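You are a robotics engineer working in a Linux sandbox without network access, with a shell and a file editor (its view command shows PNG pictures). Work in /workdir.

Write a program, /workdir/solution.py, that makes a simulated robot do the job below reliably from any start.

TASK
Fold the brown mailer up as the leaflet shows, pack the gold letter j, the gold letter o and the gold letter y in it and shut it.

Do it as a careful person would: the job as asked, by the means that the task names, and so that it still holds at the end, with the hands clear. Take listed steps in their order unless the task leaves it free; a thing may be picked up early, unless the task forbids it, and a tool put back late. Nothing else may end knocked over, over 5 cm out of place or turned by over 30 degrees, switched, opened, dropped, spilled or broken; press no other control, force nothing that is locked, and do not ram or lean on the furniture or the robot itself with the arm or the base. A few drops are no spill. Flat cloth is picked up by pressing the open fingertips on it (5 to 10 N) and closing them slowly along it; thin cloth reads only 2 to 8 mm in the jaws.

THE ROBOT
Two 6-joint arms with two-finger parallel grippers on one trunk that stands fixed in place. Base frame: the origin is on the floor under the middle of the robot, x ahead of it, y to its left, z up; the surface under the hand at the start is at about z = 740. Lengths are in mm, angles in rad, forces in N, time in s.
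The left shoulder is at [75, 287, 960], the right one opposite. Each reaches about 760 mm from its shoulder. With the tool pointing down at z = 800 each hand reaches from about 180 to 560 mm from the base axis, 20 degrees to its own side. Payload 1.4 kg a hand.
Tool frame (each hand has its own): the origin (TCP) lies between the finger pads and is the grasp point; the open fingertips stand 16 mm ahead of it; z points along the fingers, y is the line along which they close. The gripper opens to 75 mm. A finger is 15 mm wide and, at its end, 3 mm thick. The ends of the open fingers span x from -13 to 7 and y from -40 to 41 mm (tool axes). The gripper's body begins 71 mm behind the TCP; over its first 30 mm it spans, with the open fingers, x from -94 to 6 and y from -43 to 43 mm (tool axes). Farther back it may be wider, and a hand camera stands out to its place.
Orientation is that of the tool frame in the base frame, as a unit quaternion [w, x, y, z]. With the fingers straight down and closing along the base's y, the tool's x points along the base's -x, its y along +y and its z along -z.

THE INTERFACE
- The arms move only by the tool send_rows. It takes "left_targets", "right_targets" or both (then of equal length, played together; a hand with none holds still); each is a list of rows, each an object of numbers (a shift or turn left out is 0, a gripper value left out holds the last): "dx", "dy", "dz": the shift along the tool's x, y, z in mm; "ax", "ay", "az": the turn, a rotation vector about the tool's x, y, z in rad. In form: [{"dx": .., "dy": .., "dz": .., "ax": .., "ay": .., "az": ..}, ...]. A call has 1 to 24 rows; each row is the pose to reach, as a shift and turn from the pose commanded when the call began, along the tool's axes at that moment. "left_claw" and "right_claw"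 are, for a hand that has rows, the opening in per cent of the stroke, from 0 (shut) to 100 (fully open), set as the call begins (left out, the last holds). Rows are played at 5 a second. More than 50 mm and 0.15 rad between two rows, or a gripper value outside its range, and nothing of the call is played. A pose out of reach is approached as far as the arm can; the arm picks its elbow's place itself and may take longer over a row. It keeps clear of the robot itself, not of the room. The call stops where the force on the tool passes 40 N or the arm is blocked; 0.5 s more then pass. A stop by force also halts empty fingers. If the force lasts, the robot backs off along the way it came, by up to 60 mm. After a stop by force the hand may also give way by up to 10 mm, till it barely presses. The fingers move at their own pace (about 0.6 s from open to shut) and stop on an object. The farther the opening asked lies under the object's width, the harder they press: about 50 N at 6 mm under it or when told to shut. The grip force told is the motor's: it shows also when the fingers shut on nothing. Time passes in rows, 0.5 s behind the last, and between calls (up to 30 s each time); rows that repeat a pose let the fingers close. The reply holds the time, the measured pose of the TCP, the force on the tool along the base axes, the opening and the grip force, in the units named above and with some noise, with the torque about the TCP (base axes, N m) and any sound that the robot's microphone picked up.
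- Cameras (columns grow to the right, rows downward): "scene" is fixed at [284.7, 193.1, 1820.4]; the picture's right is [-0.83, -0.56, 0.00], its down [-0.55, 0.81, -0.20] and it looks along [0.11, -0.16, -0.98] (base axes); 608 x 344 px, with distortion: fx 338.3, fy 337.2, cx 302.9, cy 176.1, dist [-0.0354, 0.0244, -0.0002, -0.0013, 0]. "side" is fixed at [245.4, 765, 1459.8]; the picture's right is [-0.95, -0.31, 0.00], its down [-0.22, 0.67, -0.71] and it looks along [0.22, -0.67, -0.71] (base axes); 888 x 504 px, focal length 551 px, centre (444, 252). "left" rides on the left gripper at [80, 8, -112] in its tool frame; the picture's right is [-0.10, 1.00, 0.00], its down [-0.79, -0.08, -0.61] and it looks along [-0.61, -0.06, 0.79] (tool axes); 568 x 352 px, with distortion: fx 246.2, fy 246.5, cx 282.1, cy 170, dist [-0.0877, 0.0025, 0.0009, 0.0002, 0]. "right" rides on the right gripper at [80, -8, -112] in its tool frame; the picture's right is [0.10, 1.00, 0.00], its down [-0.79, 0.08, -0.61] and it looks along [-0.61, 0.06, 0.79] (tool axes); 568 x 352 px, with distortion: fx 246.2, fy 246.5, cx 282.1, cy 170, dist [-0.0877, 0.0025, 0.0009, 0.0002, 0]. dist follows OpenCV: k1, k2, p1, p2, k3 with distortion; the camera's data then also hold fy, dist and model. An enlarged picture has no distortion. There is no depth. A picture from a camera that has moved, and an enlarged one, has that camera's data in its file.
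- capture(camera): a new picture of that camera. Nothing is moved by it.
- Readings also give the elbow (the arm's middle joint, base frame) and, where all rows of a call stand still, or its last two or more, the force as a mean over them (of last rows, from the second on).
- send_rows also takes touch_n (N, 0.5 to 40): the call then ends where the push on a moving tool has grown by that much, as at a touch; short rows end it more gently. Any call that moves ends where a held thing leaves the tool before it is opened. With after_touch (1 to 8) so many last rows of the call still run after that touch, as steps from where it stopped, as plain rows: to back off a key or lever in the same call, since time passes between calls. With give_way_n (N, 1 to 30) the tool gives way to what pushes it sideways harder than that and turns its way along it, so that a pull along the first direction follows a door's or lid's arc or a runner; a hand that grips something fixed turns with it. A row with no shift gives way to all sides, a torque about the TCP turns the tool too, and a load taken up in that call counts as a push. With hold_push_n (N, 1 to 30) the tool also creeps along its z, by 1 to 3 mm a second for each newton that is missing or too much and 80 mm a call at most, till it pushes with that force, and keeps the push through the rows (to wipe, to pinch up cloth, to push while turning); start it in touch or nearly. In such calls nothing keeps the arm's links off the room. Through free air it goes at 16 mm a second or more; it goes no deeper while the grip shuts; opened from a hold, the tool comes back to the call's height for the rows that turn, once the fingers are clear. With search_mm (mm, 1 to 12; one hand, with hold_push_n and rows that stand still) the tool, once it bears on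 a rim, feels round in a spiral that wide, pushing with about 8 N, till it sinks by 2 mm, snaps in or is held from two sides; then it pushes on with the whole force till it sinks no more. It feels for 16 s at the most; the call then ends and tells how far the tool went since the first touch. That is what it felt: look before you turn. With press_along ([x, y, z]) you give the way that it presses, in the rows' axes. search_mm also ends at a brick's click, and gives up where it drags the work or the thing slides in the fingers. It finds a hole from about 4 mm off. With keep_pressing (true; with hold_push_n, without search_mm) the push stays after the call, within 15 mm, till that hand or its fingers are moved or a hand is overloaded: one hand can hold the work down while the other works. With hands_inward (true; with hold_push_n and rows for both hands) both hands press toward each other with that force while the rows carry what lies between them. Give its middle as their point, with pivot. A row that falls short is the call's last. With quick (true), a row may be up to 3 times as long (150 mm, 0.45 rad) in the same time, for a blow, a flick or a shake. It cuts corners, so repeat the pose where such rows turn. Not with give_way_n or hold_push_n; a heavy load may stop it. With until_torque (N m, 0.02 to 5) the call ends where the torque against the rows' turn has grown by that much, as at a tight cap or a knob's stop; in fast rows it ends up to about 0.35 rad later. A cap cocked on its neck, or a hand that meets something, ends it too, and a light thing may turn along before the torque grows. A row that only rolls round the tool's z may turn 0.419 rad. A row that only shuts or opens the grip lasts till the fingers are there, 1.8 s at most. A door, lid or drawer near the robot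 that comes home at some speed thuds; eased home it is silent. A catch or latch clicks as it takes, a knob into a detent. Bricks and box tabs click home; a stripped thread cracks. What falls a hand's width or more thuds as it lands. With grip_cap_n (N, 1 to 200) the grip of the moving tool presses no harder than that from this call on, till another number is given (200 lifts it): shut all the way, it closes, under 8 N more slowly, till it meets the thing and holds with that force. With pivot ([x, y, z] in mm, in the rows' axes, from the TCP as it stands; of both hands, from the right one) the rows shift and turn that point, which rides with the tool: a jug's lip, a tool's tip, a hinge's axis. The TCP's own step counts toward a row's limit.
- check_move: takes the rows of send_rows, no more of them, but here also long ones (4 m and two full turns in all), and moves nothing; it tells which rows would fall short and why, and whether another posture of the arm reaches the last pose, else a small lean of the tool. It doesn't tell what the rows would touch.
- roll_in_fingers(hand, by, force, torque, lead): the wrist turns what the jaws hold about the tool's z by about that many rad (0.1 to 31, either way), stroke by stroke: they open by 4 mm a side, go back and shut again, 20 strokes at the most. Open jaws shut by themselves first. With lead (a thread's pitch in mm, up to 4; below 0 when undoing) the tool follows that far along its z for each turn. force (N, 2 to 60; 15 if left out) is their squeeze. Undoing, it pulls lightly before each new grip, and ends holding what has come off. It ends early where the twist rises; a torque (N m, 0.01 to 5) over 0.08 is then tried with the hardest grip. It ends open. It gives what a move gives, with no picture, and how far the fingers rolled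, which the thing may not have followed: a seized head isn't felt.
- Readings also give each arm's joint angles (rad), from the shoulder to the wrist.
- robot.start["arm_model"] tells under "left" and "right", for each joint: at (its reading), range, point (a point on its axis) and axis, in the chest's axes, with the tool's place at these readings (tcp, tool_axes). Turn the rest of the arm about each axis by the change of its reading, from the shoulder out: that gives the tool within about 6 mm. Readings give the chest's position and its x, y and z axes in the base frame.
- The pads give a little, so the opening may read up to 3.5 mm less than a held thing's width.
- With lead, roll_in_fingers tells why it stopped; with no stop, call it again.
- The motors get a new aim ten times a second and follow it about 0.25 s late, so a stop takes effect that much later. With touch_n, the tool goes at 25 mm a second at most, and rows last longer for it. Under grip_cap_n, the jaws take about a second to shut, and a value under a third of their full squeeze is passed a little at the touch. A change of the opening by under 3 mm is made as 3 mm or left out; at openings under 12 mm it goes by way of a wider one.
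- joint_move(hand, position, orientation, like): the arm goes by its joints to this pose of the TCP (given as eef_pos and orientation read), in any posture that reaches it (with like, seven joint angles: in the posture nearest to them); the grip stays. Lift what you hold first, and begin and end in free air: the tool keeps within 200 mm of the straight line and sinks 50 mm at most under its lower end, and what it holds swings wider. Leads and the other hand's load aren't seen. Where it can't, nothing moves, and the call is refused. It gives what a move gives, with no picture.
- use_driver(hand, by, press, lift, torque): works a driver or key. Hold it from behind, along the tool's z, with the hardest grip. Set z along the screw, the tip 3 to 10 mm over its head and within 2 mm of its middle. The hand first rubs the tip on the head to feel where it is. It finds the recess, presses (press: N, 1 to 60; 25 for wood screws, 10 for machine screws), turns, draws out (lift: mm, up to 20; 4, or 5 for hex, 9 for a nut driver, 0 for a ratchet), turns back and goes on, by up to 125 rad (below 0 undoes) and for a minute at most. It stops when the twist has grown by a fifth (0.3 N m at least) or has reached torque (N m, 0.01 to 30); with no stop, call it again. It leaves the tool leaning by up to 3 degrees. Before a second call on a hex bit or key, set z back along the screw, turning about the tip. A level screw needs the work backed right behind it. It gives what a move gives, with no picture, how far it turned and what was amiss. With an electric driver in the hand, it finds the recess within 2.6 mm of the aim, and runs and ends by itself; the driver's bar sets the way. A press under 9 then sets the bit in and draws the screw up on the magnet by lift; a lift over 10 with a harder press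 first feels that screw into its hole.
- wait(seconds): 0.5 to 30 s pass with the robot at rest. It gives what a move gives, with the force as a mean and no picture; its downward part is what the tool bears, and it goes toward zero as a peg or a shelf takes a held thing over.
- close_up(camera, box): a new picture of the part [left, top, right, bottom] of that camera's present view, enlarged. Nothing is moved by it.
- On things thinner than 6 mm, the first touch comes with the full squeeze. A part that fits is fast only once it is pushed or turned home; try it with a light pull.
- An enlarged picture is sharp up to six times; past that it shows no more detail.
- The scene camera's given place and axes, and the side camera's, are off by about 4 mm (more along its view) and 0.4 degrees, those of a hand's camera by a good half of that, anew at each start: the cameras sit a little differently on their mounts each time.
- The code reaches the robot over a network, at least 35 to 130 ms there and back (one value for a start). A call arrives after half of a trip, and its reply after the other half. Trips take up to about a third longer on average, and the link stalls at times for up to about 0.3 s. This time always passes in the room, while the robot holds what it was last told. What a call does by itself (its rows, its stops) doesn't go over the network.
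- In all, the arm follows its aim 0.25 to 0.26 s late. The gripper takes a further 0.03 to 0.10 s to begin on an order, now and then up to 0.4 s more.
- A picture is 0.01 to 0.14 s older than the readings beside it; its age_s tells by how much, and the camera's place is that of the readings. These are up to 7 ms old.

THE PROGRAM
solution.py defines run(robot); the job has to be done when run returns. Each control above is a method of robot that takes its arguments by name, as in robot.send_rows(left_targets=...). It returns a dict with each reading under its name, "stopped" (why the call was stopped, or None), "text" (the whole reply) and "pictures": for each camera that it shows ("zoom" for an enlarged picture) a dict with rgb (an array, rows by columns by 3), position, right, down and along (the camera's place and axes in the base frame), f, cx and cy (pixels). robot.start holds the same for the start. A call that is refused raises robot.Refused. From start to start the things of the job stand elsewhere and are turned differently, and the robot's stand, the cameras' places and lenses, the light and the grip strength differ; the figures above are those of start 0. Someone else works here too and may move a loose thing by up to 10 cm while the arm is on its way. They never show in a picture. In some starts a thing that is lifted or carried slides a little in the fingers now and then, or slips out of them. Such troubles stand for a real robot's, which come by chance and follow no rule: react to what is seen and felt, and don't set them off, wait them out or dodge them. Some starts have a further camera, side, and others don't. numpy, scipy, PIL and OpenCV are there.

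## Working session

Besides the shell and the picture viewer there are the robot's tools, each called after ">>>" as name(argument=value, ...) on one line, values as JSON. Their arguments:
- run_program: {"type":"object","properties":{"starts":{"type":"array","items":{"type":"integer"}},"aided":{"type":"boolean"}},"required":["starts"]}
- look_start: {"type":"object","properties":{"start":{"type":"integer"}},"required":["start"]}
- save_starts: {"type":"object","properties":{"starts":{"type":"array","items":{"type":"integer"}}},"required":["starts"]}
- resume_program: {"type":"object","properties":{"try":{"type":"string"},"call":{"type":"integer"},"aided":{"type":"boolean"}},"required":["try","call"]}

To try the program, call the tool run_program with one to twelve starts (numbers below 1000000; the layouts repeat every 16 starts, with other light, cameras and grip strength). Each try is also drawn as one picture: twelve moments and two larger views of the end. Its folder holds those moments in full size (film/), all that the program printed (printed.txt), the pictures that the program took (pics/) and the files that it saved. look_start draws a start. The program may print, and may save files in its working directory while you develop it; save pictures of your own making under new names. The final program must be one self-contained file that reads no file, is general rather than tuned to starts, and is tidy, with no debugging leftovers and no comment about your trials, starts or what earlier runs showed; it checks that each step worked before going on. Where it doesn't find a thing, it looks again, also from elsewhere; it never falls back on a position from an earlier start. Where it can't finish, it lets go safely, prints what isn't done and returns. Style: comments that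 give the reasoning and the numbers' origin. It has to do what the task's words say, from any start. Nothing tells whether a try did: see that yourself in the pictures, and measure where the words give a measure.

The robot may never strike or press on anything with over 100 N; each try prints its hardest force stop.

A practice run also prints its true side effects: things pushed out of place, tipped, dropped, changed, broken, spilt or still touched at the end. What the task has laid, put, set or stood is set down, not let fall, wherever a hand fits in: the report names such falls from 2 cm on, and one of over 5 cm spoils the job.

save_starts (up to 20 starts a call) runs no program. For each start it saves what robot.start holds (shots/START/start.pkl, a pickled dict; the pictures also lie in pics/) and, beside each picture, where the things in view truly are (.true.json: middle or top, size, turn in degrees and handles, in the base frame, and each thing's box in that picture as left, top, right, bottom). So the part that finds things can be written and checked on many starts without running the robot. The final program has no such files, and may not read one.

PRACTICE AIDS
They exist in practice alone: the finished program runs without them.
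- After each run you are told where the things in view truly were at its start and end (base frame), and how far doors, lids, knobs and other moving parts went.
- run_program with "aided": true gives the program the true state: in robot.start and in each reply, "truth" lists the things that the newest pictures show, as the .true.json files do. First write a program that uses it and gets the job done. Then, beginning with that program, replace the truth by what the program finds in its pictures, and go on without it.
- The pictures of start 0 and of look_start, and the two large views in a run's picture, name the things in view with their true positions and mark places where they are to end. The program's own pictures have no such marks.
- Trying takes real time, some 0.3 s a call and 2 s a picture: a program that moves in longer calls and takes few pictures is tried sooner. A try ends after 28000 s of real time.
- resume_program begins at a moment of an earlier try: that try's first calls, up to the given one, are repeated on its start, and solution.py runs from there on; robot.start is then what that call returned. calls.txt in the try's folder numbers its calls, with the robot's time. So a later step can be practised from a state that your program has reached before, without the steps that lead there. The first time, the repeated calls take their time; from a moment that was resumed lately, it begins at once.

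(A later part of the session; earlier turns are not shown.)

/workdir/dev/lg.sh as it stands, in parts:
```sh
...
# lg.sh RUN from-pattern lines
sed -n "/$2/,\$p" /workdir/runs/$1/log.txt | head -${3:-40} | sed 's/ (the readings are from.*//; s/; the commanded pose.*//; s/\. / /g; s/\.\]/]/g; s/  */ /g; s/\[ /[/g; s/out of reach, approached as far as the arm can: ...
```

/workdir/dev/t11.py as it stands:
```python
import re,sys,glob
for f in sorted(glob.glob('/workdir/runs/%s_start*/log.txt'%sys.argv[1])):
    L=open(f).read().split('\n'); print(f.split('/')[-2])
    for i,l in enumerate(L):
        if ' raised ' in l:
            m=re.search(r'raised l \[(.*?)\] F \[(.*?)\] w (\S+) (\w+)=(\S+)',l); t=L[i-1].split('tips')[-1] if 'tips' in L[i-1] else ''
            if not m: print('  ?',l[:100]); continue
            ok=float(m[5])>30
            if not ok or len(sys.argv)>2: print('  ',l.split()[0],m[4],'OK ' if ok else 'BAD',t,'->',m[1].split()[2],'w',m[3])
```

```bash
cd /workdir/dev; python3 t11.py 057 all | cut -c1-150
```

```text
057_start144
   65 Lbe OK   -0.4/2.5 w61 F3 -2.2/-0.3 w61 F19 -2.4/-0.3 w48 F18 -> 24. w 48.3
   95 Li OK   -0.0/2.4 w75 F2 -1.6/0.4 w75 F17 -1.6/0.7 w65 F17 -> 28. w 64.8
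   107 Ri OK   3.0/1.1 w75 F3 0.1/-1.3 w75 F18 0.4/-1.4 w64 F17 -> 30. w 63.7
   118 Rbe OK   2.9/0.5 w61 F3 -0.2/-2.3 w61 F17 -0.2/-2.2 w50 F18 -> 24. w 50.1
   129 Rfe OK   4.3/1.7 w61 F4 2.5/0.1 w61 F19 2.5/0.4 w51 F18 -> 24. w 50.1
   140 Lfe OK   1.4/4.3 w61 F4 0.5/2.6 w61 F17 0.6/2.7 w51 F18 -> 23. w 50.4
057_start145
   66 Lbe OK   -1.3/2.4 w61 F2 -4.1/-1.8 w61 F17 -4.0/-1.8 w56 F16 -> 20. w 52.8
   96 Li OK   -0.9/1.6 w74 F2 -2.7/-0.6 w74 F17 -2.1/-0.5 w60 F16 -> 30. w 58.4
   108 Ri OK   2.3/-0.4 w75 F2 -0.7/-2.7 w75 F17 -0.8/-2.8 w64 F17 -> 28. w 64.0
   119 Rbe OK   1.9/-0.9 w61 F2 -1.7/-3.8 w61 F18 -1.9/-3.9 w49 F18 -> 22. w 49.0
   130 Rfe OK   2.2/-0.7 w61 F3 0.6/-1.7 w61 F16 0.8/-1.5 w51 F17 -> 22. w 51.1
   141 Lfe OK   -0.8/2.0 w61 F2 -1.9/0.4 w61 F18 -1.9/0.3 w50 F19 -> 24. w 49.0
057_start146
   65 Lbe BAD  -2.2/1.0 w61 F1 -4.4/-2.2 w61 F19 -3.7/-2.2 w44 F18 -> 0. w 0.0
   75 Lbe BAD  -2.6/0.7 w61 F3 -4.8/-2.5 w61 F20 -4.4/-2.2 w48 F19 -> 0. w 0.0
   85 Lbe BAD  -2.7/2.4 w61 F5 -4.9/-2.0 w60 F21 -4.5/-2.6 w36 F20 -> 0. w 0.0
   110 Lbe OK   -2.1/0.6 w61 F2 -4.4/-2.3 w61 F19 -4.4/-2.4 w52 F19 -> 20. w 52.1
   140 Li OK   -2.1/0.8 w75 F1 -4.0/-1.7 w75 F15 -4.0/-1.8 w68 F15 -> 24. w 67.6
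   152 Ri OK   1.5/-0.9 w74 F1 -2.2/-4.2 w74 F16 -2.4/-4.3 w65 F17 -> 26. w 64.6
   163 Rbe OK   1.8/-1.0 w62 F2 -2.6/-4.7 w62 F17 -2.8/-4.9 w48 F18 -> 22. w 48.3
   174 Rfe OK   2.6/-0.3 w61 F1 -0.6/-3.0 w61 F17 -0.5/-2.7 w50 F17 -> 21. w 49.8
   186 Lfe OK   -0.7/2.5 w62 F2 -2.5/0.1 w62 F17 -2.5/-0.2 w53 F17 -> 20. w 52.8
057_start147
   65 Lbe OK   -1.4/1.4 w61 F4 -3.8/-1.8 w61 F17 -4.0/-1.8 w53 F15 -> 21. w 51.5
   95 Li OK   -1.6/1.2 w75 F2 -3.3/-1.2 w75 F16 -3.6/-1.2 w64 F15 -> 27. w 64.0
   107 Ri OK   2.4/0.3 w75 F1 -0.8/-2.8 w75 F16 -0.9/-2.8 w61 F16 -> 28. w 61.2
   118 Rbe OK   2.0/-0.6 w61 F2 -1.8/-3.8 w61 F17 -1.8/-3.7 w48 F18 -> 21. w 48.0
   129 Rfe OK   3.5/0.7 w61 F2 1.1/-1.4 w61 F15 0.9/-1.4 w48 F16 -> 23. w 48.0
   140 Lfe OK   0.1/3.2 w61 F1 -1.3/1.1 w61 F16 -1.4/0.9 w50 F16 -> 23. w 49.5
057_start149
   65 Lbe BAD  -1.5/2.1 w61 F1 -2.4/-0.1 w61 F18 -2.5/-0.1 w59 F18 -> 9. w 17.3
   75 Lbe BAD  -1.4/2.9 w62 F4 -2.4/0.1 w62 F18 -2.5/-0.1 w53 F19 -> 2. w 0.0
   85 Lbe BAD  -1.4/3.8 w61 F4 -2.6/0.1 w60 F19 -2.6/-0.2 w42 F19 -> 3. w 0.0
   110 Lbe BAD  -1.1/1.9 w61 F1 -2.3/-0.0 w61 F19 -2.4/-0.1 w59 F19 -> 2. w 0.0
   120 Lbe BAD  -1.3/2.5 w62 F3 -2.5/-0.2 w62 F19 -2.5/-0.2 w59 F20 -> 8. w 17.6
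   130 Lbe BAD  -1.4/4.0 w61 F5 -2.6/0.2 w60 F20 -2.4/-0.1 w41 F21 -> 4. w 4.3
   155 Lbe BAD  -1.4/1.7 w61 F0 -2.4/-0.3 w61 F18 -2.5/-0.2 w59 F19 -> 8. w 17.3
   165 Lbe BAD  -1.5/2.4 w61 F4 -2.5/-0.2 w61 F18 -2.6/-0.2 w59 F19 -> 7. w 13.0
   175 Lbe BAD  -1.3/4.0 w61 F4 -2.7/0.1 w60 F19 -2.6/-0.2 w45 F19 -> 2. w 0.0
   200 Lbe OK   -1.3/1.9 w61 F1 -2.5/-0.1 w61 F18 -2.2/0.2 w55 F19 -> 22. w 52.6
   230 Li OK   -0.9/2.0 w75 F3 -1.2/1.1 w75 F18 -1.5/0.7 w66 F17 -> 29. w 65.2
   242 Ri OK   2.3/0.1 w75 F2 0.4/-1.9 w75 F16 0.6/-1.6 w64 F17 -> 30. w 63.7
   253 Rbe OK   2.0/-0.8 w62 F2 -0.3/-2.5 w62 F15 -0.2/-2.3 w49 F17 -> 25. w 48.2
   264 Rfe OK   3.9/1.3 w61 F2 2.6/0.5 w61 F16 2.5/0.4 w48 F17 -> 25. w 47.9
   276 Lfe OK   -1.0/2.2 w61 F2 -0.9/1.6 w61 F18 -0.7/1.6 w50 F18 -> 23. w 49.7
057_start151
   65 Lbe BAD  0.0/2.7 w61 F4 -1.3/0.6 w61 F18 -1.6/0.5 w56 F18 -> 8. w 13.8
   75 Lbe BAD  -0.2/3.5 w61 F4 -1.6/0.8 w61 F18 -1.6/0.6 w58 F19 -> 9. w 17.2
   85 Lbe BAD  0.1/5.0 w61 F6 -1.7/1.0 w61 F19 -1.4/0.8 w45 F19 -> 3. w 0.0
   110 Lbe OK   0.5/2.9 w61 F4 -0.9/0.5 w61 F17 -1.3/0.5 w45 F18 -> 26. w 45.1
   142 Li OK   -1.1/4.7 w75 F19 -6.0/-3.0 w74 F32 -5.7/-2.8 w73 F32 -> 29. w 71.7
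   154 Ri BAD  3.2/6.1 w75 F3 0.7/2.1 w75 F15 0.7/0.6 w59 F16 -> 12. w 21.2
   165 Ri BAD  3.0/4.6 w74 F3 0.5/0.5 w75 F16 0.6/-0.6 w56 F17 -> 4. w 0.0
   177 Ri BAD  3.0/2.8 w74 F3 0.1/-1.3 w75 F17 0.7/-1.0 w58 F18 -> 12. w 23.3
   194 Ri BAD  3.1/5.9 w74 F4 0.6/2.2 w74 F16 0.9/1.2 w52 F17 -> 9. w 12.6
   206 Ri BAD  3.0/4.5 w74 F4 0.6/0.4 w75 F17 0.6/-0.3 w52 F17 -> 11. w 16.8
   218 Ri BAD  3.0/2.9 w75 F2 0.6/-1.2 w75 F16 0.5/-1.3 w56 F16 -> 10. w 18.9
   243 Ri BAD  3.2/6.6 w75 F4 0.7/2.2 w75 F17 0.9/0.8 w59 F16 -> 11. w 18.5
   254 Ri BAD  2.9/4.3 w75 F5 0.5/0.6 w75 F17 0.6/-0.2 w52 F18 -> 4. w 0.0
   266 Ri BAD  3.0/3.3 w75 F4 0.6/-0.7 w75 F17 0.4/-1.2 w55 F17 -> 11. w 17.9
   283 Ri BAD  2.9/5.7 w75 F3 0.8/1.9 w75 F16 0.7/0.8 w55 F16 -> 10. w 17.9
   294 Ri OK   2.9/4.4 w75 F3 0.4/0.3 w75 F16 0.9/-0.6 w58 F16 -> 31. w 58.1
   305 Rbe BAD  3.3/4.6 w61 F4 0.2/0.8 w61 F19 0.3/-0.5 w42 F19 -> 2. w 0.0
   315 Rbe BAD  3.1/2.6 w61 F4 -0.1/-1.0 w61 F17 0.2/-1.7 w44 F19 -> 3. w 0.0
   325 Rbe BAD  3.0/1.1 w61 F3 0.5/-1.6 w61 F18 0.2/-1.8 w47 F19 -> 7. w 10.0
057_start152
   65 Lbe OK   -0.6/2.0 w61 F1 -7.2/-5.1 w61 F18 -6.9/-4.8 w52 F17 -> 17. w 51.7
   95 Li OK   -0.2/2.3 w75 F2 -4.3/-2.3 w75 F18 -4.2/-2.3 w65 F18 -> 24. w 65.2
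   106 Ri OK   2.7/0.6 w75 F3 -2.2/-4.2 w75 F18 -2.3/-4.1 w63 F17 -> 24. w 63.2
   117 Rbe OK   2.3/-0.6 w61 F2 -4.5/-6.5 w61 F21 -4.6/-6.5 w48 F17 -> 18. w 47.5
   128 Rfe OK   4.2/1.0 w62 F3 0.3/-2.3 w62 F17 0.3/-2.2 w50 F17 -> 21. w 46.4
   139 Lfe OK   0.6/3.7 w61 F3 -2.6/0.1 w61 F18 -2.2/-0.0 w49 F17 -> 21. w 49.1
057_start153
   65 Lbe OK   -0.8/2.6 w61 F2 -2.4/0.0 w61 F18 -2.4/-0.3 w53 F18 -> 22. w 52.8
   95 Li OK   -0.8/2.0 w75 F3 -1.7/0.5 w75 F18 -1.6/0.4 w66 F18 -> 28. w 66.5
   108 Ri OK   1.9/-0.4 w75 F1 -0.8/-3.1 w75 F18 -0.8/-2.8 w64 F17 -> 28. w 63.8
   119 Rbe BAD  2.0/-0.8 w62 F2 -1.4/-3.5 w62 F18 -1.3/-3.5 w47 F18 -> 7. w 12.2
   130 Rbe BAD  2.2/-1.1 w62 F2 -1.0/-3.3 w62 F17 -1.1/-3.2 w45 F17 -> 5. w 7.2
   140 Rbe BAD  3.8/-1.5 w61 F4 -0.2/-3.4 w61 F17 -1.1/-3.3 w44 F18 -> 4. w 3.0
   156 Rbe OK   1.8/-1.0 w62 F1 -1.3/-3.6 w62 F18 -1.1/-3.3 w50 F17 -> 26. w 42.9
   167 Rfe OK   3.9/1.2 w61 F1 1.5/-0.5 w61 F18 1.8/-0.2 w50 F17 -> 24. w 49.4
   179 Lfe OK   0.8/3.8 w61 F4 -0.1/2.1 w61 F19 0.3/2.4 w50 F18 -> 25. w 46.0
057_start155
   66 Lbe OK   0.0/2.5 w61 F7 -1.6/0.1 w61 F23 -1.9/0.4 w48 F19 -> 24. w 47.8
   96 Li BAD  -0.3/2.4 w75 F2 -2.0/-0.0 w75 F20 -2.0/0.2 w67 F18 -> 11. w 26.6
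   108 Li BAD  -0.9/2.2 w75 F4 -2.0/0.5 w75 F18 -2.3/0.0 w69 F19 -> 10. w 24.7
   120 Li BAD  -1.2/2.3 w75 F6 -2.5/0.2 w75 F20 -2.4/0.2 w72 F19 -> 9. w 19.4
   145 Li BAD  0.0/2.6 w75 F2 -2.0/0.3 w75 F19 -1.9/0.3 w70 F19 -> 16. w 41.3
   157 Ri OK   3.7/2.3 w75 F4 0.8/-0.7 w75 F19 0.9/-1.1 w65 F19 -> 29. w 64.6
   168 Rbe BAD  3.4/1.0 w61 F4 -0.3/-2.3 w61 F18 -0.2/-2.1 w56 F19 -> 9. w 16.1
   178 Rbe BAD  4.2/1.0 w61 F4 -0.2/-2.4 w61 F20 -0.2/-2.2 w52 F20 -> 7. w 11.5
   188 Rbe BAD  5.5/0.8 w61 F6 0.5/-2.3 w61 F20 -0.2/-2.3 w51 F20 -> 3. w 0.0
   204 Rbe BAD  3.6/1.2 w62 F1 -0.1/-1.8 w62 F18 -0.3/-2.1 w60 F19 -> 7. w 9.6
   215 Rbe BAD  4.4/1.0 w61 F4 -0.0/-2.0 w61 F18 -0.1/-2.0 w59 F20 -> 2. w 0.0
   225 Rbe OK   6.0/0.6 w62 F6 0.4/-2.3 w61 F21 -0.4/-2.5 w48 F19 -> 24. w 47.5
   237 Rfe OK   4.8/2.3 w62 F4 2.5/0.4 w61 F20 2.6/0.4 w51 F18 -> 24. w 50.9
   269 Rbe BAD  3.8/1.1 w61 F2 0.0/-1.9 w61 F19 -0.2/-2.0 w55 F19 -> 8. w 14.6
   280 Rbe BAD  4.2/0.9 w61 F4 0.0/-2.1 w61 F19 -0.0/-1.9 w54 F19 -> 3. w 0.0
   290 Rbe OK   5.4/0.5 w61 F5 0.8/-2.1 w61 F20 -0.1/-2.3 w47 F20 -> 24. w 45.8
   302 Rfe OK   5.1/2.4 w61 F3 2.8/0.6 w61 F17 2.8/0.8 w48 F17 -> 25. w 48.5
057_start156
   65 Lbe BAD  0.4/3.7 w61 F2 -1.2/1.0 w61 F20 -1.3/0.9 w56 F20 -> 6. w 7.6
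   75 Lbe BAD  0.2/4.0 w61 F6 -1.7/0.6 w61 F19 -1.6/0.7 w58 F22 -> 9. w 16.2
   85 Lbe BAD  -0.1/5.4 w61 F8 -1.7/1.0 w61 F21 -1.7/0.6 w39 F21 -> 3. w 0.0
   110 Lbe BAD  0.4/3.7 w61 F4 -1.6/0.4 w61 F20 -1.6/0.6 w55 F18 -> 3. w 0.0
   120 Lbe BAD  0.2/4.2 w61 F7 -1.7/0.6 w61 F20 -1.8/0.5 w59 F20 -> 7. w 11.2
   130 Lbe BAD  0.3/6.0 w62 F7 -1.6/1.1 w62 F20 -1.5/0.6 w38 F21 -> 3. w 0.0
   155 Lbe OK   0.3/3.8 w62 F3 -1.6/0.7 w62 F19 -1.4/0.7 w52 F19 -> 23. w 49.7
   185 Li OK   0.7/3.2 w74 F2 -0.8/1.0 w74 F17 -0.8/1.2 w61 F17 -> 31. w 61.2
   198 Ri BAD  -> 24. w 58.7
   210 Rbe BAD  5.8/1.6 w61 F4 0.4/-2.1 w61 F20 0.6/-1.8 w53 F18 -> 8. w 11.9
   221 Rbe OK   6.9/1.6 w61 F5 0.7/-2.1 w61 F21 0.4/-1.9 w49 F21 -> 26. w 44.6
   233 Rfe BAD  5.5/1.2 w61 F7 2.0/-0.4 w61 F21 1.9/-0.4 w55 F22 -> 8. w 13.0
   244 Rfe OK   6.3/1.2 w61 F6 2.7/-0.4 w61 F21 2.0/-0.4 w52 F20 -> 24. w 51.1
   255 Lfe BAD  1.7/3.3 w61 F4 0.3/2.2 w61 F16 -0.4/2.1 w46 F15 -> 7. w 11.2
   266 Lfe BAD  0.1/3.0 w62 F6 -0.6/2.1 w62 F16 -0.4/2.1 w45 F16 -> 7. w 10.1
   276 Lfe BAD  0.1/3.2 w61 F8 -0.3/2.3 w61 F18 -0.3/2.2 w43 F16 -> 6. w 6.8
   292 Rbe BAD  5.9/1.5 w61 F5 0.6/-1.7 w60 F19 0.5/-1.7 w58 F21 -> 10. w 17.3
   303 Rbe BAD  7.3/1.5 w61 F6 1.0/-2.0 w61 F21 0.4/-1.8 w51 F20 -> 8. w 10.8
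   314 Rbe OK   8.6/1.4 w61 F6 1.5/-2.2 w61 F20 0.5/-1.9 w48 F20 -> 26. w 43.2
   326 Rfe OK   6.3/1.4 w61 F5 2.5/-0.2 w60 F19 2.2/-0.3 w54 F18 -> 23. w 52.9
   337 Lfe OK   1.4/3.5 w61 F3 -0.2/2.2 w61 F15 -0.2/2.3 w46 F13 -> 25. w 46.4
   410 Ri OK   6.0/1.8 w75 F5 1.0/-1.0 w75 F20 1.0/-1.0 w70 F20 -> 30. w 62.6
057_start157
   66 Lbe BAD  -1.2/1.7 w61 F1 -4.5/-2.3 w61 F19 -4.4/-2.1 w59 F19 -> 5. w 12.5
   76 Lbe BAD  -1.1/2.6 w61 F2 -4.4/-1.9 w61 F20 -4.4/-2.2 w43 F19 -> 1. w 0.0
   86 Lbe BAD  -1.4/4.1 w61 F4 -4.6/-1.9 w61 F21 -4.4/-2.2 w43 F20 -> 1. w 0.0
   111 Lbe BAD  -0.9/1.9 w61 F1 -4.2/-1.9 w61 F18 -4.2/-2.0 w56 F20 -> 5. w 10.9
   121 Lbe BAD  -1.3/3.0 w61 F4 -4.6/-2.1 w61 F20 -4.4/-2.1 w52 F20 -> 5. w 10.9
   131 Lbe BAD  -1.3/4.0 w61 F5 -4.9/-2.0 w61 F19 -4.5/-2.5 w37 F20 -> 1. w 0.0
   156 Lbe OK   -0.8/2.0 w62 F1 -4.5/-2.0 w62 F18 -4.4/-2.1 w57 F20 -> 20. w 53.4
   186 Li OK   -0.1/2.4 w75 F1 -1.9/0.0 w75 F19 -1.4/0.3 w60 F18 -> 30. w 60.1
   199 Ri OK   2.0/-0.4 w75 F0 -1.6/-3.5 w75 F18 -1.4/-3.4 w64 F18 -> 29. w 64.0
   210 Rbe BAD  1.6/-1.3 w61 F1 -2.7/-4.8 w61 F18 -2.3/-4.3 w46 F18 -> 5. w 6.6
   220 Rbe BAD  2.1/-1.4 w61 F2 -2.3/-4.6 w60 F20 -2.5/-4.5 w42 F18 -> 2. w 0.0
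   230 Rbe BAD  3.8/-1.4 w62 F3 -1.6/-4.7 w61 F18 -2.5/-4.6 w36 F19 -> 3. w 0.8
   246 Rbe BAD  1.8/-1.1 w61 F2 -2.3/-4.5 w61 F19 -2.4/-4.3 w48 F19 -> 7. w 12.9
   256 Rbe BAD  2.3/-1.3 w61 F3 -2.2/-4.5 w61 F19 -2.4/-4.5 w45 F19 -> 4. w 4.7
   266 Rbe BAD  3.8/-1.4 w61 F3 -1.8/-4.7 w60 F18 -2.5/-4.7 w41 F18 -> 2. w 0.0
   282 Rbe BAD  1.7/-1.1 w62 F3 -1.9/-4.2 w62 F18 -2.2/-4.3 w48 F18 -> 7. w 13.3
   292 Rbe BAD  1.8/-1.2 w61 F2 -2.1/-4.4 w61 F19 -2.5/-4.5 w43 F18 -> 3. w 1.6
   302 Rbe BAD  3.7/-1.5 w62 F2 -1.6/-4.7 w61 F20 -2.3/-4.2 w37 F19 -> 2. w 0.0
   318 Rbe OK   1.7/-1.2 w62 F1 -2.3/-4.5 w62 F18 -2.3/-4.3 w47 F18 -> 24. w 47.2
   329 Rfe OK   3.9/1.2 w61 F4 1.5/-0.8 w61 F17 1.8/-0.4 w49 F17 -> 24. w 48.8
   341 Lfe OK   1.5/4.4 w61 F5 0.4/2.5 w61 F18 0.5/2.5 w50 F19 -> 23. w 49.9
057_start159
   65 Lbe OK   0.2/3.8 w61 F1 -0.6/1.7 w61 F18 -0.6/1.7 w56 F18 -> 23. w 53.0
   95 Li OK   0.7/2.9 w74 F7 0.4/2.0 w75 F16 -0.3/2.0 w64 F18 -> 31. w 63.4
   107 Ri BAD  3.2/1.3 w75 F3 1.4/-0.3 w75 F16 1.5/-0.7 w63 F18 -> 14. w 27.8
   119 Ri OK   3.2/0.6 w75 F3 1.8/-0.6 w75 F18 1.5/-0.6 w61 F18 -> 31. w 61.2
   130 Rbe OK   3.2/0.5 w61 F2 1.4/-0.8 w61 F17 1.5/-0.7 w49 F16 -> 25. w 49.2
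   141 Rfe OK   4.6/1.8 w61 F3 3.5/1.2 w61 F17 3.3/1.1 w49 F18 -> 25. w 48.8
   154 Lfe OK   -0.0/3.0 w60 F7 0.3/2.4 w61 F20 0.1/2.5 w49 F18 -> 24. w 49.2
```

```bash
cd /workdir/dev; for s in 146 147 156; do echo == $s; grep -E "seat|heard|stopped" /workdir/runs/057_start$s/log.txt | sed 's/ (the readings are from.*//; s/; the commanded pose.*//; s/\. / /g; s/\.\]/]/g; s/  */ /g; s/\[ /[/g' | cut -c1-130 | grep -A14 -E "h4 b0" | grep -v "h4 b0\|h6 b0\|h7 b0" | tail -32; done
```

```text
== 146
380 seat h-3 b0 N12 j l [18 95 22] bank 0 F [-12 1 30] w 8.7 90.1 70.7 109.4 t0
381 * heard: click, click 
381 seat h-3 b14 N21 j l [25 87 19] bank 8 F [-5 15 28] w 12.2 90.4 79.6 100.7 t0
382 seat h-3 b14 N21 j13 l [23 89 10] bank 10 F [-3 6 17] w 16.3 90.4 93.7 86.7 t0
383 seat h-3 b2 N21 j17 l [24 84 11] bank -0 F [-1 -3 11] w 16.7 89.6 93.5 85.9 t0
384 seat h-3 b6 N26 j l [23 86 10] bank 2 F [-1 1 15] w 17.1 89.6 93.5 85.9 t0
385 seat end l [24 85 13] bank 2 F [-1 0 2] w 17.1 89.6 93.5 85.9 t0
413 * stopped in row 3 (right hand): the held thing left the tool
416 seat h-3 b0 N12 j r [16 -94 24] bank -0 F [-5 -0 16] w 8.4 90.4 58.1 121.5 t0
417 seat h-3 b14 N21 j r [26 -81 23] bank 3 F [-6 -9 20] w 9.1 90.4 59.7 119.9 t0
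418 * heard: click, click 
418 seat h-3 b14 N21 j13 r [28 -86 11] bank 8 F [-1 -3 18] w 15.2 90.3 80.2 100.1 t0
419 seat h-3 b2 N21 j17 r [32 -84 13] bank 1 F [0 2 14] w 17.1 89.7 80.3 99.1 t0
420 seat h-3 b6 N26 j r [30 -84 11] bank 2 F [-4 -1 18] w 17.5 90.3 82.0 98.3 t0
421 seat end r [31 -82 15] bank 2 F [-3 -3 2] w 17.5 89.7 80.9 98.4 t0
562 * stopped in row 3 (left hand): the held thing left the tool
== 147
298 seat h3 b0 N0 j9.4 l [18 92 18] bank -1 F [0 -1 0] w 9.8 90.0 69.3 110.7 t0
299 seat h-3 b0 N0 j l [18 92 16] bank -1 F [-1 -0 4] w 9.8 89.9 69.9 110.1 t0
300 seat h-3 b0 N21 j l [18 93 13] bank -1 F [-2 -0 16] w 9.4 90.0 71.7 108.4 t0
301 seat h-3 b5 N21 j l [18 92 13] bank 3 F [-2 3 14] w 10.1 90.3 75.2 104.9 t0
302 * stopped in row 4 (left hand): the held thing left the tool
304 seat h-3 b-3 N21 j l [19 93 12] bank -3 F [-5 -1 20] w 9.8 89.8 77.4 102.8 t0
305 * heard: click, click 
305 seat h-3 b2 N21 j l [18 92 11] bank -0 F [-2 5 17] w 10.9 90.0 80.6 99.5 t0
306 seat h-3 b2 N21 j17 l [19 89 11] bank -1 F [-2 1 17] w 16.8 90.0 81.9 97.5 t0
307 seat h-3 b6 N26 j l [19 94 12] bank 4 F [-3 2 21] w 17.2 90.2 83.4 96.0 t0
308 seat end l [20 94 13] bank 4 F [-1 1 6] w 17.2 90.2 83.5 95.9 t0
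337 * stopped in row 3 (right hand): the held thing left the tool
340 seat h3 b0 N0 j9.4 r [17 -95 21] bank 0 F [0 -1 2] w 10.1 89.9 69.2 109.7 t0
341 * stopped in row 3 (right hand): the held thing left the tool
342 seat h3 b0 N0 j8.9 r [17 -95 21] bank -0 F [0 1 1] w 8.6 90.1 67.2 112.8 t0
343 seat h-3 b0 N0 j r [17 -95 20] bank 0 F [-2 -1 3] w 8.6 90.1 67.2 112.8 t0
344 seat h-3 b0 N21 j r [16 -95 17] bank -0 F [-7 -2 21] w 8.6 90.1 67.2 112.8 t0
345 seat h-3 b5 N21 j r [19 -91 17] bank 2 F [-6 -5 19] w 9.0 90.3 69.1 111.0 t0
346 seat h-3 b-3 N21 j r [20 -93 17] bank -1 F [-5 0 19] w 8.6 90.0 68.4 111.6 t0
347 seat h-3 b2 N21 j r [22 -92 16] bank 0 F [-8 -4 18] w 8.6 90.3 70.1 110.0 t0
348 * | stopped in row 1 (right hand): the force on the tool passed its limit at 40 N
349 seat h-3 b2 N21 j17 r [24 -90 12] bank 0 F [-5 -1 18] w 17.2 89.7 72.6 100.8 t0
350 * | stopped in row 12 (right hand): the held thing left the tool
353 seat h-3 b0 N12 j r [15 -94 15] bank -0 F [0 0 12] w 8.6 90.0 67.5 112.5 t0
354 seat h-3 b14 N24 j r [24 -80 13] bank 3 F [-7 -10 19] w 9.4 90.4 70.6 109.5 t0
355 * heard: click, click | 
355 seat h-3 b14 N24 j13 r [27 -82 10] bank 7 F [-3 -2 18] w 14.4 90.4 94.2 86.1 t0
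356 seat h-3 b2 N24 j17 r [32 -79 13] bank 0 F [0 2 16] w 17.6 89.6 94.3 85.1 t0
357 seat h-3 b6 N26 j r [31 -81 12] bank 2 F [-3 -0 17] w 17.6 89.6 94.3 85.1 t0
358 seat end r [31 -81 15] bank 2 F [-5 -2 1] w 17.6 89.7 94.1 85.3 t0
== 156
519 seat h-3 b0 N12 j l [19 97 27] bank 0 F [-12 1 27] w 8.3 90.0 69.5 110.5 t0
520 * heard: click, click | | stopped in row 5 (left hand): the force on the tool passed its limit at 40 N
522 * | stopped in row 7 (left hand): the force on the tool passed its limit at 40 N
523 !! retreat Setback('the left hand is blocked') ['build_left_wall', 'roll_in', 'seat_tabs', 'move'] box[403 211 24] t0 Li=100 L
557 * | stopped in row 3 (right hand): the held thing left the tool
560 seat h-3 b0 N12 j r [14 -97 20] bank 1 F [-4 -2 17] w 8.6 90.3 68.5 111.5 t0
561 seat h-3 b14 N21 j r [25 -85 18] bank 3 F [-7 -12 20] w 9.4 90.4 71.3 108.8 t0
562 * | stopped in row 2 (right hand): the force on the tool passed its limit at 40 N
563 * heard: click, click | | stopped in row 4 (right hand): the held thing left the tool
564 seat h-3 b14 N21 j13 r [31 -83 13] bank 7 F [-3 -4 17] w 14.4 90.3 83.0 97.3 t0
565 seat h-3 b2 N21 j17 r [35 -80 15] bank 1 F [0 2 15] w 17.3 89.6 85.4 94.0 t0
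566 seat h-3 b6 N26 j r [34 -81 13] bank 2 F [-3 -1 18] w 17.6 89.7 92.0 88.3 t0
567 seat end r [36 -81 20] bank 2 F [-3 -2 0] w 17.6 89.6 91.0 88.4 t0
```

```bash
cd /workdir/dev; cat k3_vision.py; grep -n "deeper" old/056/k8_fold.py; python3 t11.py 056 | grep -c BAD; python3 t11.py 057 | grep -c BAD
```

```text
from k2_model import *  # DEV

# --------------------------------------------------------------------------
# Pictures.  Colours are told by the logarithm of red over blue, which shadows
# do not change: 0 on the grey table, about 0.45 on card, over 1 on gold.
# --------------------------------------------------------------------------


def camera_pose(picture):
    left, _, right = np.linalg.svd(np.array([picture["right"], picture["down"], picture["along"]], float).T)
    return pose(picture["position"], left @ right)


def sample(layer, at, outside=0.0):
    return map_coordinates(layer, np.moveaxis(at, -1, 0)[::-1], order=1, cval=outside, output=float)


def colours(picture):
    """The logarithms of red over blue and of green over both."""
    red, green, blue = np.moveaxis(picture["rgb"].astype(np.float32) + 8, 2, 0)
    return np.log(red / blue), np.log(green / np.sqrt(red * blue))


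def colour_cast(picture, on_hand):
    """The two logarithms of the grey table, which fills most of the scene camera's picture.  A hand's camera
    has the gripper at the foot of its picture, and that is 0.045 redder."""
    hue, leaf = colours(picture)
    if on_hand:
        rows, columns = hue.shape
        gripper = np.s_[rows * 5 // 6:, columns // 3:columns * 2 // 3]
        return np.median(hue[gripper]) - 0.045, np.median(leaf[gripper])
    grey = (picture["rgb"][..., 1] > 60) & (np.abs(hue) < 0.3) & (np.abs(leaf) < 0.15)
    return np.median(hue[grey]), np.median(leaf[grey])


class Photo:
    """A picture with its camera's true pose, and each pixel's likeness to card and to gold, from 0 to 1."""

    def __init__(self, picture, camera, cast):
        self.picture, self.camera = picture, camera
        red, green, blue = np.moveaxis(picture["rgb"].astype(np.float32) + 8, 2, 0)
        self.brown, self.grey = red - blue * np.exp(cast[0]), (red + green + blue) / 3
        hue, leaf = (cv2.blur(layer - float(off), (2, 2)) for layer, off in zip(colours(picture), cast))
        self.card = np.clip((hue - 0.12) / 0.16, 0, 1) * np.clip((leaf + 0.07) / 0.05, 0, 1)      # not reddish wood
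        self.gold = np.clip((hue - 0.7) / 0.25, 0, 1) * np.clip((leaf - 0.08) / 0.1, 0, 1)
        self.clear = np.ones(red.shape, np.uint8)      # 0 where the robot is in the way

    def pixels(self, points):
        seen, lens = apply(inv(self.camera), points), self.picture
        x, y = np.moveaxis(seen[..., :2] / np.maximum(seen[..., 2:], 10), -1, 0)
        if lens.get("dist") is not None:
            k1, k2, p1, p2, k3 = lens["dist"]
            r2 = np.minimum(x * x + y * y, 2.8)        # the lens model folds back far outside the picture
            k = 1 + k1 * r2 + k2 * r2 ** 2 + k3 * r2 ** 3
            x, y = x * k + 2 * p1 * x * y + p2 * (r2 + 2 * x * x), y * k + p1 * (r2 + 2 * y * y) + 2 * p2 * x * y
        return np.stack([lens["cx"] + lens["f"] * x, lens["cy"] + lens.get("fy", lens["f"]) * y], -1)

    def hide(self, parts):
        for points in parts:
            cv2.fillConvexPoly(self.clear, cv2.convexHull(self.pixels(points).astype(np.int32)), 0)

    def shape(self, box, angles):
        """The mailer's silhouette."""
        mask = np.zeros_like(self.clear)
        for faces in edge_points(box, angles):
            for face in self.pixels(faces):
                cv2.fillPoly(mask, [np.round(face * 8).astype(np.int32)], 1, shift=3)
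        return mask

    def evidence(self):
        """Above zero where there is card, below where there is none, zero where that cannot be seen."""
        return (2 * self.card - 1) * self.clear


def level_grid(centre, half, step):
    """Points of a level square; columns run along x, rows along y."""
    ticks = np.arange(-round(half / step), round(half / step) + 1) * step
    return centre + np.stack(np.broadcast_arrays(ticks[None], ticks[:, None], 0), -1)


def search_mailer(photo, box, angles, radius, turns):
    """The place within radius of box, turned by one of turns (degrees), where the silhouette best covers card.
    Both are laid out on the table's plane in cells of 4 mm."""
    seen = sample(photo.evidence(), photo.pixels(level_grid(box[:3, 3], 400 + radius, 4))).astype(np.float32)
    eye, best = photo.camera[:3, 3], (-np.inf, box)
    for turn in turns:
        trial = box @ pose(matrix=rz(turn * DEG))
        shape = np.zeros((201, 201), np.float32)
        for faces in edge_points(trial, angles):
            cast = eye + (faces[1] - eye) * (eye[2] - TABLE) / (eye[2] - faces[1][:, 2:])
            cv2.fillPoly(shape, [np.round((cast - trial[:3, 3])[:, :2] / 4 + 100).astype(np.int32)], 1)
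        # Card in a border of 20 mm counts against a place, or any brown furniture would fit.
        scores = cv2.matchTemplate(seen, 2 * shape - cv2.dilate(shape, np.ones((11, 11))), cv2.TM_CCORR)
        _, score, _, cell = cv2.minMaxLoc(scores)
        if score > best[0]:
            best = score, shifted(trial, [*(np.array(cell) - len(scores) // 2) * 4, 0])
    return best[1]


def rim_of(photo, box, angles):
    """The edge points that lie on the silhouette in plain view: face, number, pixel and outward direction."""
    points, directions = np.concatenate(edge_points(box, angles), 1), edge_directions(box, angles)
    at = photo.pixels(points)
    along = photo.pixels(points[0] + directions) - at[0]
    length = np.linalg.norm(along, axis=1)
    numbers = np.tile(np.flatnonzero(length > 0.3 * np.median(length[length > 0])), 2)      # not seen end on
    across = along[numbers][:, ::-1] * [1, -1] / length[numbers, None] * np.repeat([1, -1], len(numbers) // 2)[:, None]
    faces = ((at[:, numbers] * across).sum(2)).argmax(0)
    at, shape = at[faces, numbers], photo.shape(box, angles)
    keep = np.all([sample(shape, at + k * across) < 0.3 for k in (2, 4.5, 7)]
                  + [sample(photo.clear, at + k * across) > 0.9 for k in (-6, 6)], 0)
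    return faces[keep], numbers[keep], at[keep], across[keep]


def find_edges(photo, at, across, reach):
    """Seek the step from card to table within reach pixels across each rim point.  Gives its offset, or nan.
    The wider the search, the broader a band of card it asks for, to pass over other things' brown edges."""
    band = max(8, reach)       # in half pixels
    steps = np.arange(-2 * reach - band, 2 * reach + band + 1) / 2
    lines = at[:, None] + across[:, None] * steps[:, None]
    brown, grey, clear = (np.mean([sample(layer, lines + k * across[:, None, ::-1] * [1, -1]) for k in (-1, 0, 1)], 0)
                          for layer in (photo.brown, photo.grey, photo.clear))
    hue = np.where(clear > 0.9, np.clip(brown / (grey + 1), 0, 0.45), np.nan)
    windows = np.lib.stride_tricks.sliding_window_view(hue, 2 * band + 1, axis=1)
    drop = np.nan_to_num(windows[..., 1:band - 2].mean(2) - windows[..., band + 3:-1].mean(2))
    best = np.argmax(drop - 0.002 * np.abs(steps[band:-band]), 1)
    rows, near = np.arange(len(at))[:, None], best[:, None] + band + np.arange(-8, 9)
    weight = np.maximum(-np.diff(brown[rows, near]), 0) ** 2 + 1e-9
    offset = (weight * (steps[near[:, 1:]] - 0.25)).sum(1) / weight.sum(1)
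    return np.where(drop[rows[:, 0], best] > 0.18, offset, np.nan)


IN_PLACE = np.array([2.5, 2.5, 0.1, 1e-4, 1e-4, 0.03])   # how far the mailer's pose may be off: mm and rad
ON_TABLE = np.array([20, 20, 0.1, 1e-4, 1e-4, 0.3])
IN_SCENE = np.array([40, 40, 6, 0.007, 0.007, 0.3])      # with the stated errors of the scene camera
IN_HAND = np.array([50, 50, 50, 0.3, 0.3, 0.3])


class Fit:
    """The mailer's pose and crease angles that fit a photo's edges.  Of so many rim points, a share is met."""

    def __init__(self, photo, box, angles, spread, play=None):
        play = play or {}      # by how many degrees some panels may be off their angles
        scale = np.r_[spread, list(play.values())]

        def state(x):
            moved = x * scale
            return box @ twist(moved[:6]), {**angles, **{n: angles.get(n, 0) + a for n, a in zip(play, moved[6:])}}

        x = np.zeros(len(scale))
        for reach in (24, 14, 7, 4, 3)[int(spread[0] < 10):]:
            faces, numbers, at, across = rim_of(photo, *state(x))
            offset = find_edges(photo, at, across, reach)
            good = np.isfinite(offset)
            found = (at * across).sum(1) + offset

            def misfit(x):
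                points = np.concatenate(edge_points(*state(x)), 1)[faces[good], numbers[good]]
                off = ((photo.pixels(points) * across[good]).sum(1) - found[good]) / max(reach / 6, 0.6)
                return np.r_[np.sign(off) * np.sqrt(np.log1p(off ** 2)), x]      # stray edges count little

            fit = least_squares(misfit, x, max_nfev=8, ftol=1e-3, x_scale="jac")
            x = fit.x
        self.box, self.angles = state(x)
        self.points = len(at)
        self.share = (np.abs(fit.fun[:-len(x)]) < 1.4).sum() / max(self.points, 30)
        self.information = (fit.jac.T @ fit.jac / np.outer(scale, scale))[:6, :6]


def panel_angle(photo, box, angles, name, trials):
    """The one of trials at which the panel explains most card; where nothing tells, the nearest to angles."""
    evidence = photo.evidence()
    return max(trials, key=lambda angle: (evidence * photo.shape(box, {**angles, name: angle})).sum()
               - 0.5 * abs(angle - angles.get(name, 0)))
35:        def plan(lean, deeper=0.0):
36:            axes = attitude(0, lean, -side * np.degrees((CARD + deeper) / opening))
37:            tool = tip_at([u, side * (crease + length), -deeper], axes, x=6 * np.sign(lean), y=side * opening / 2)
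42:        for deeper in (0.5, 2, 3.5):      # a fingertip that stands too high rides over the card's end
43:            path = plan(lean, deeper)
10
72
```

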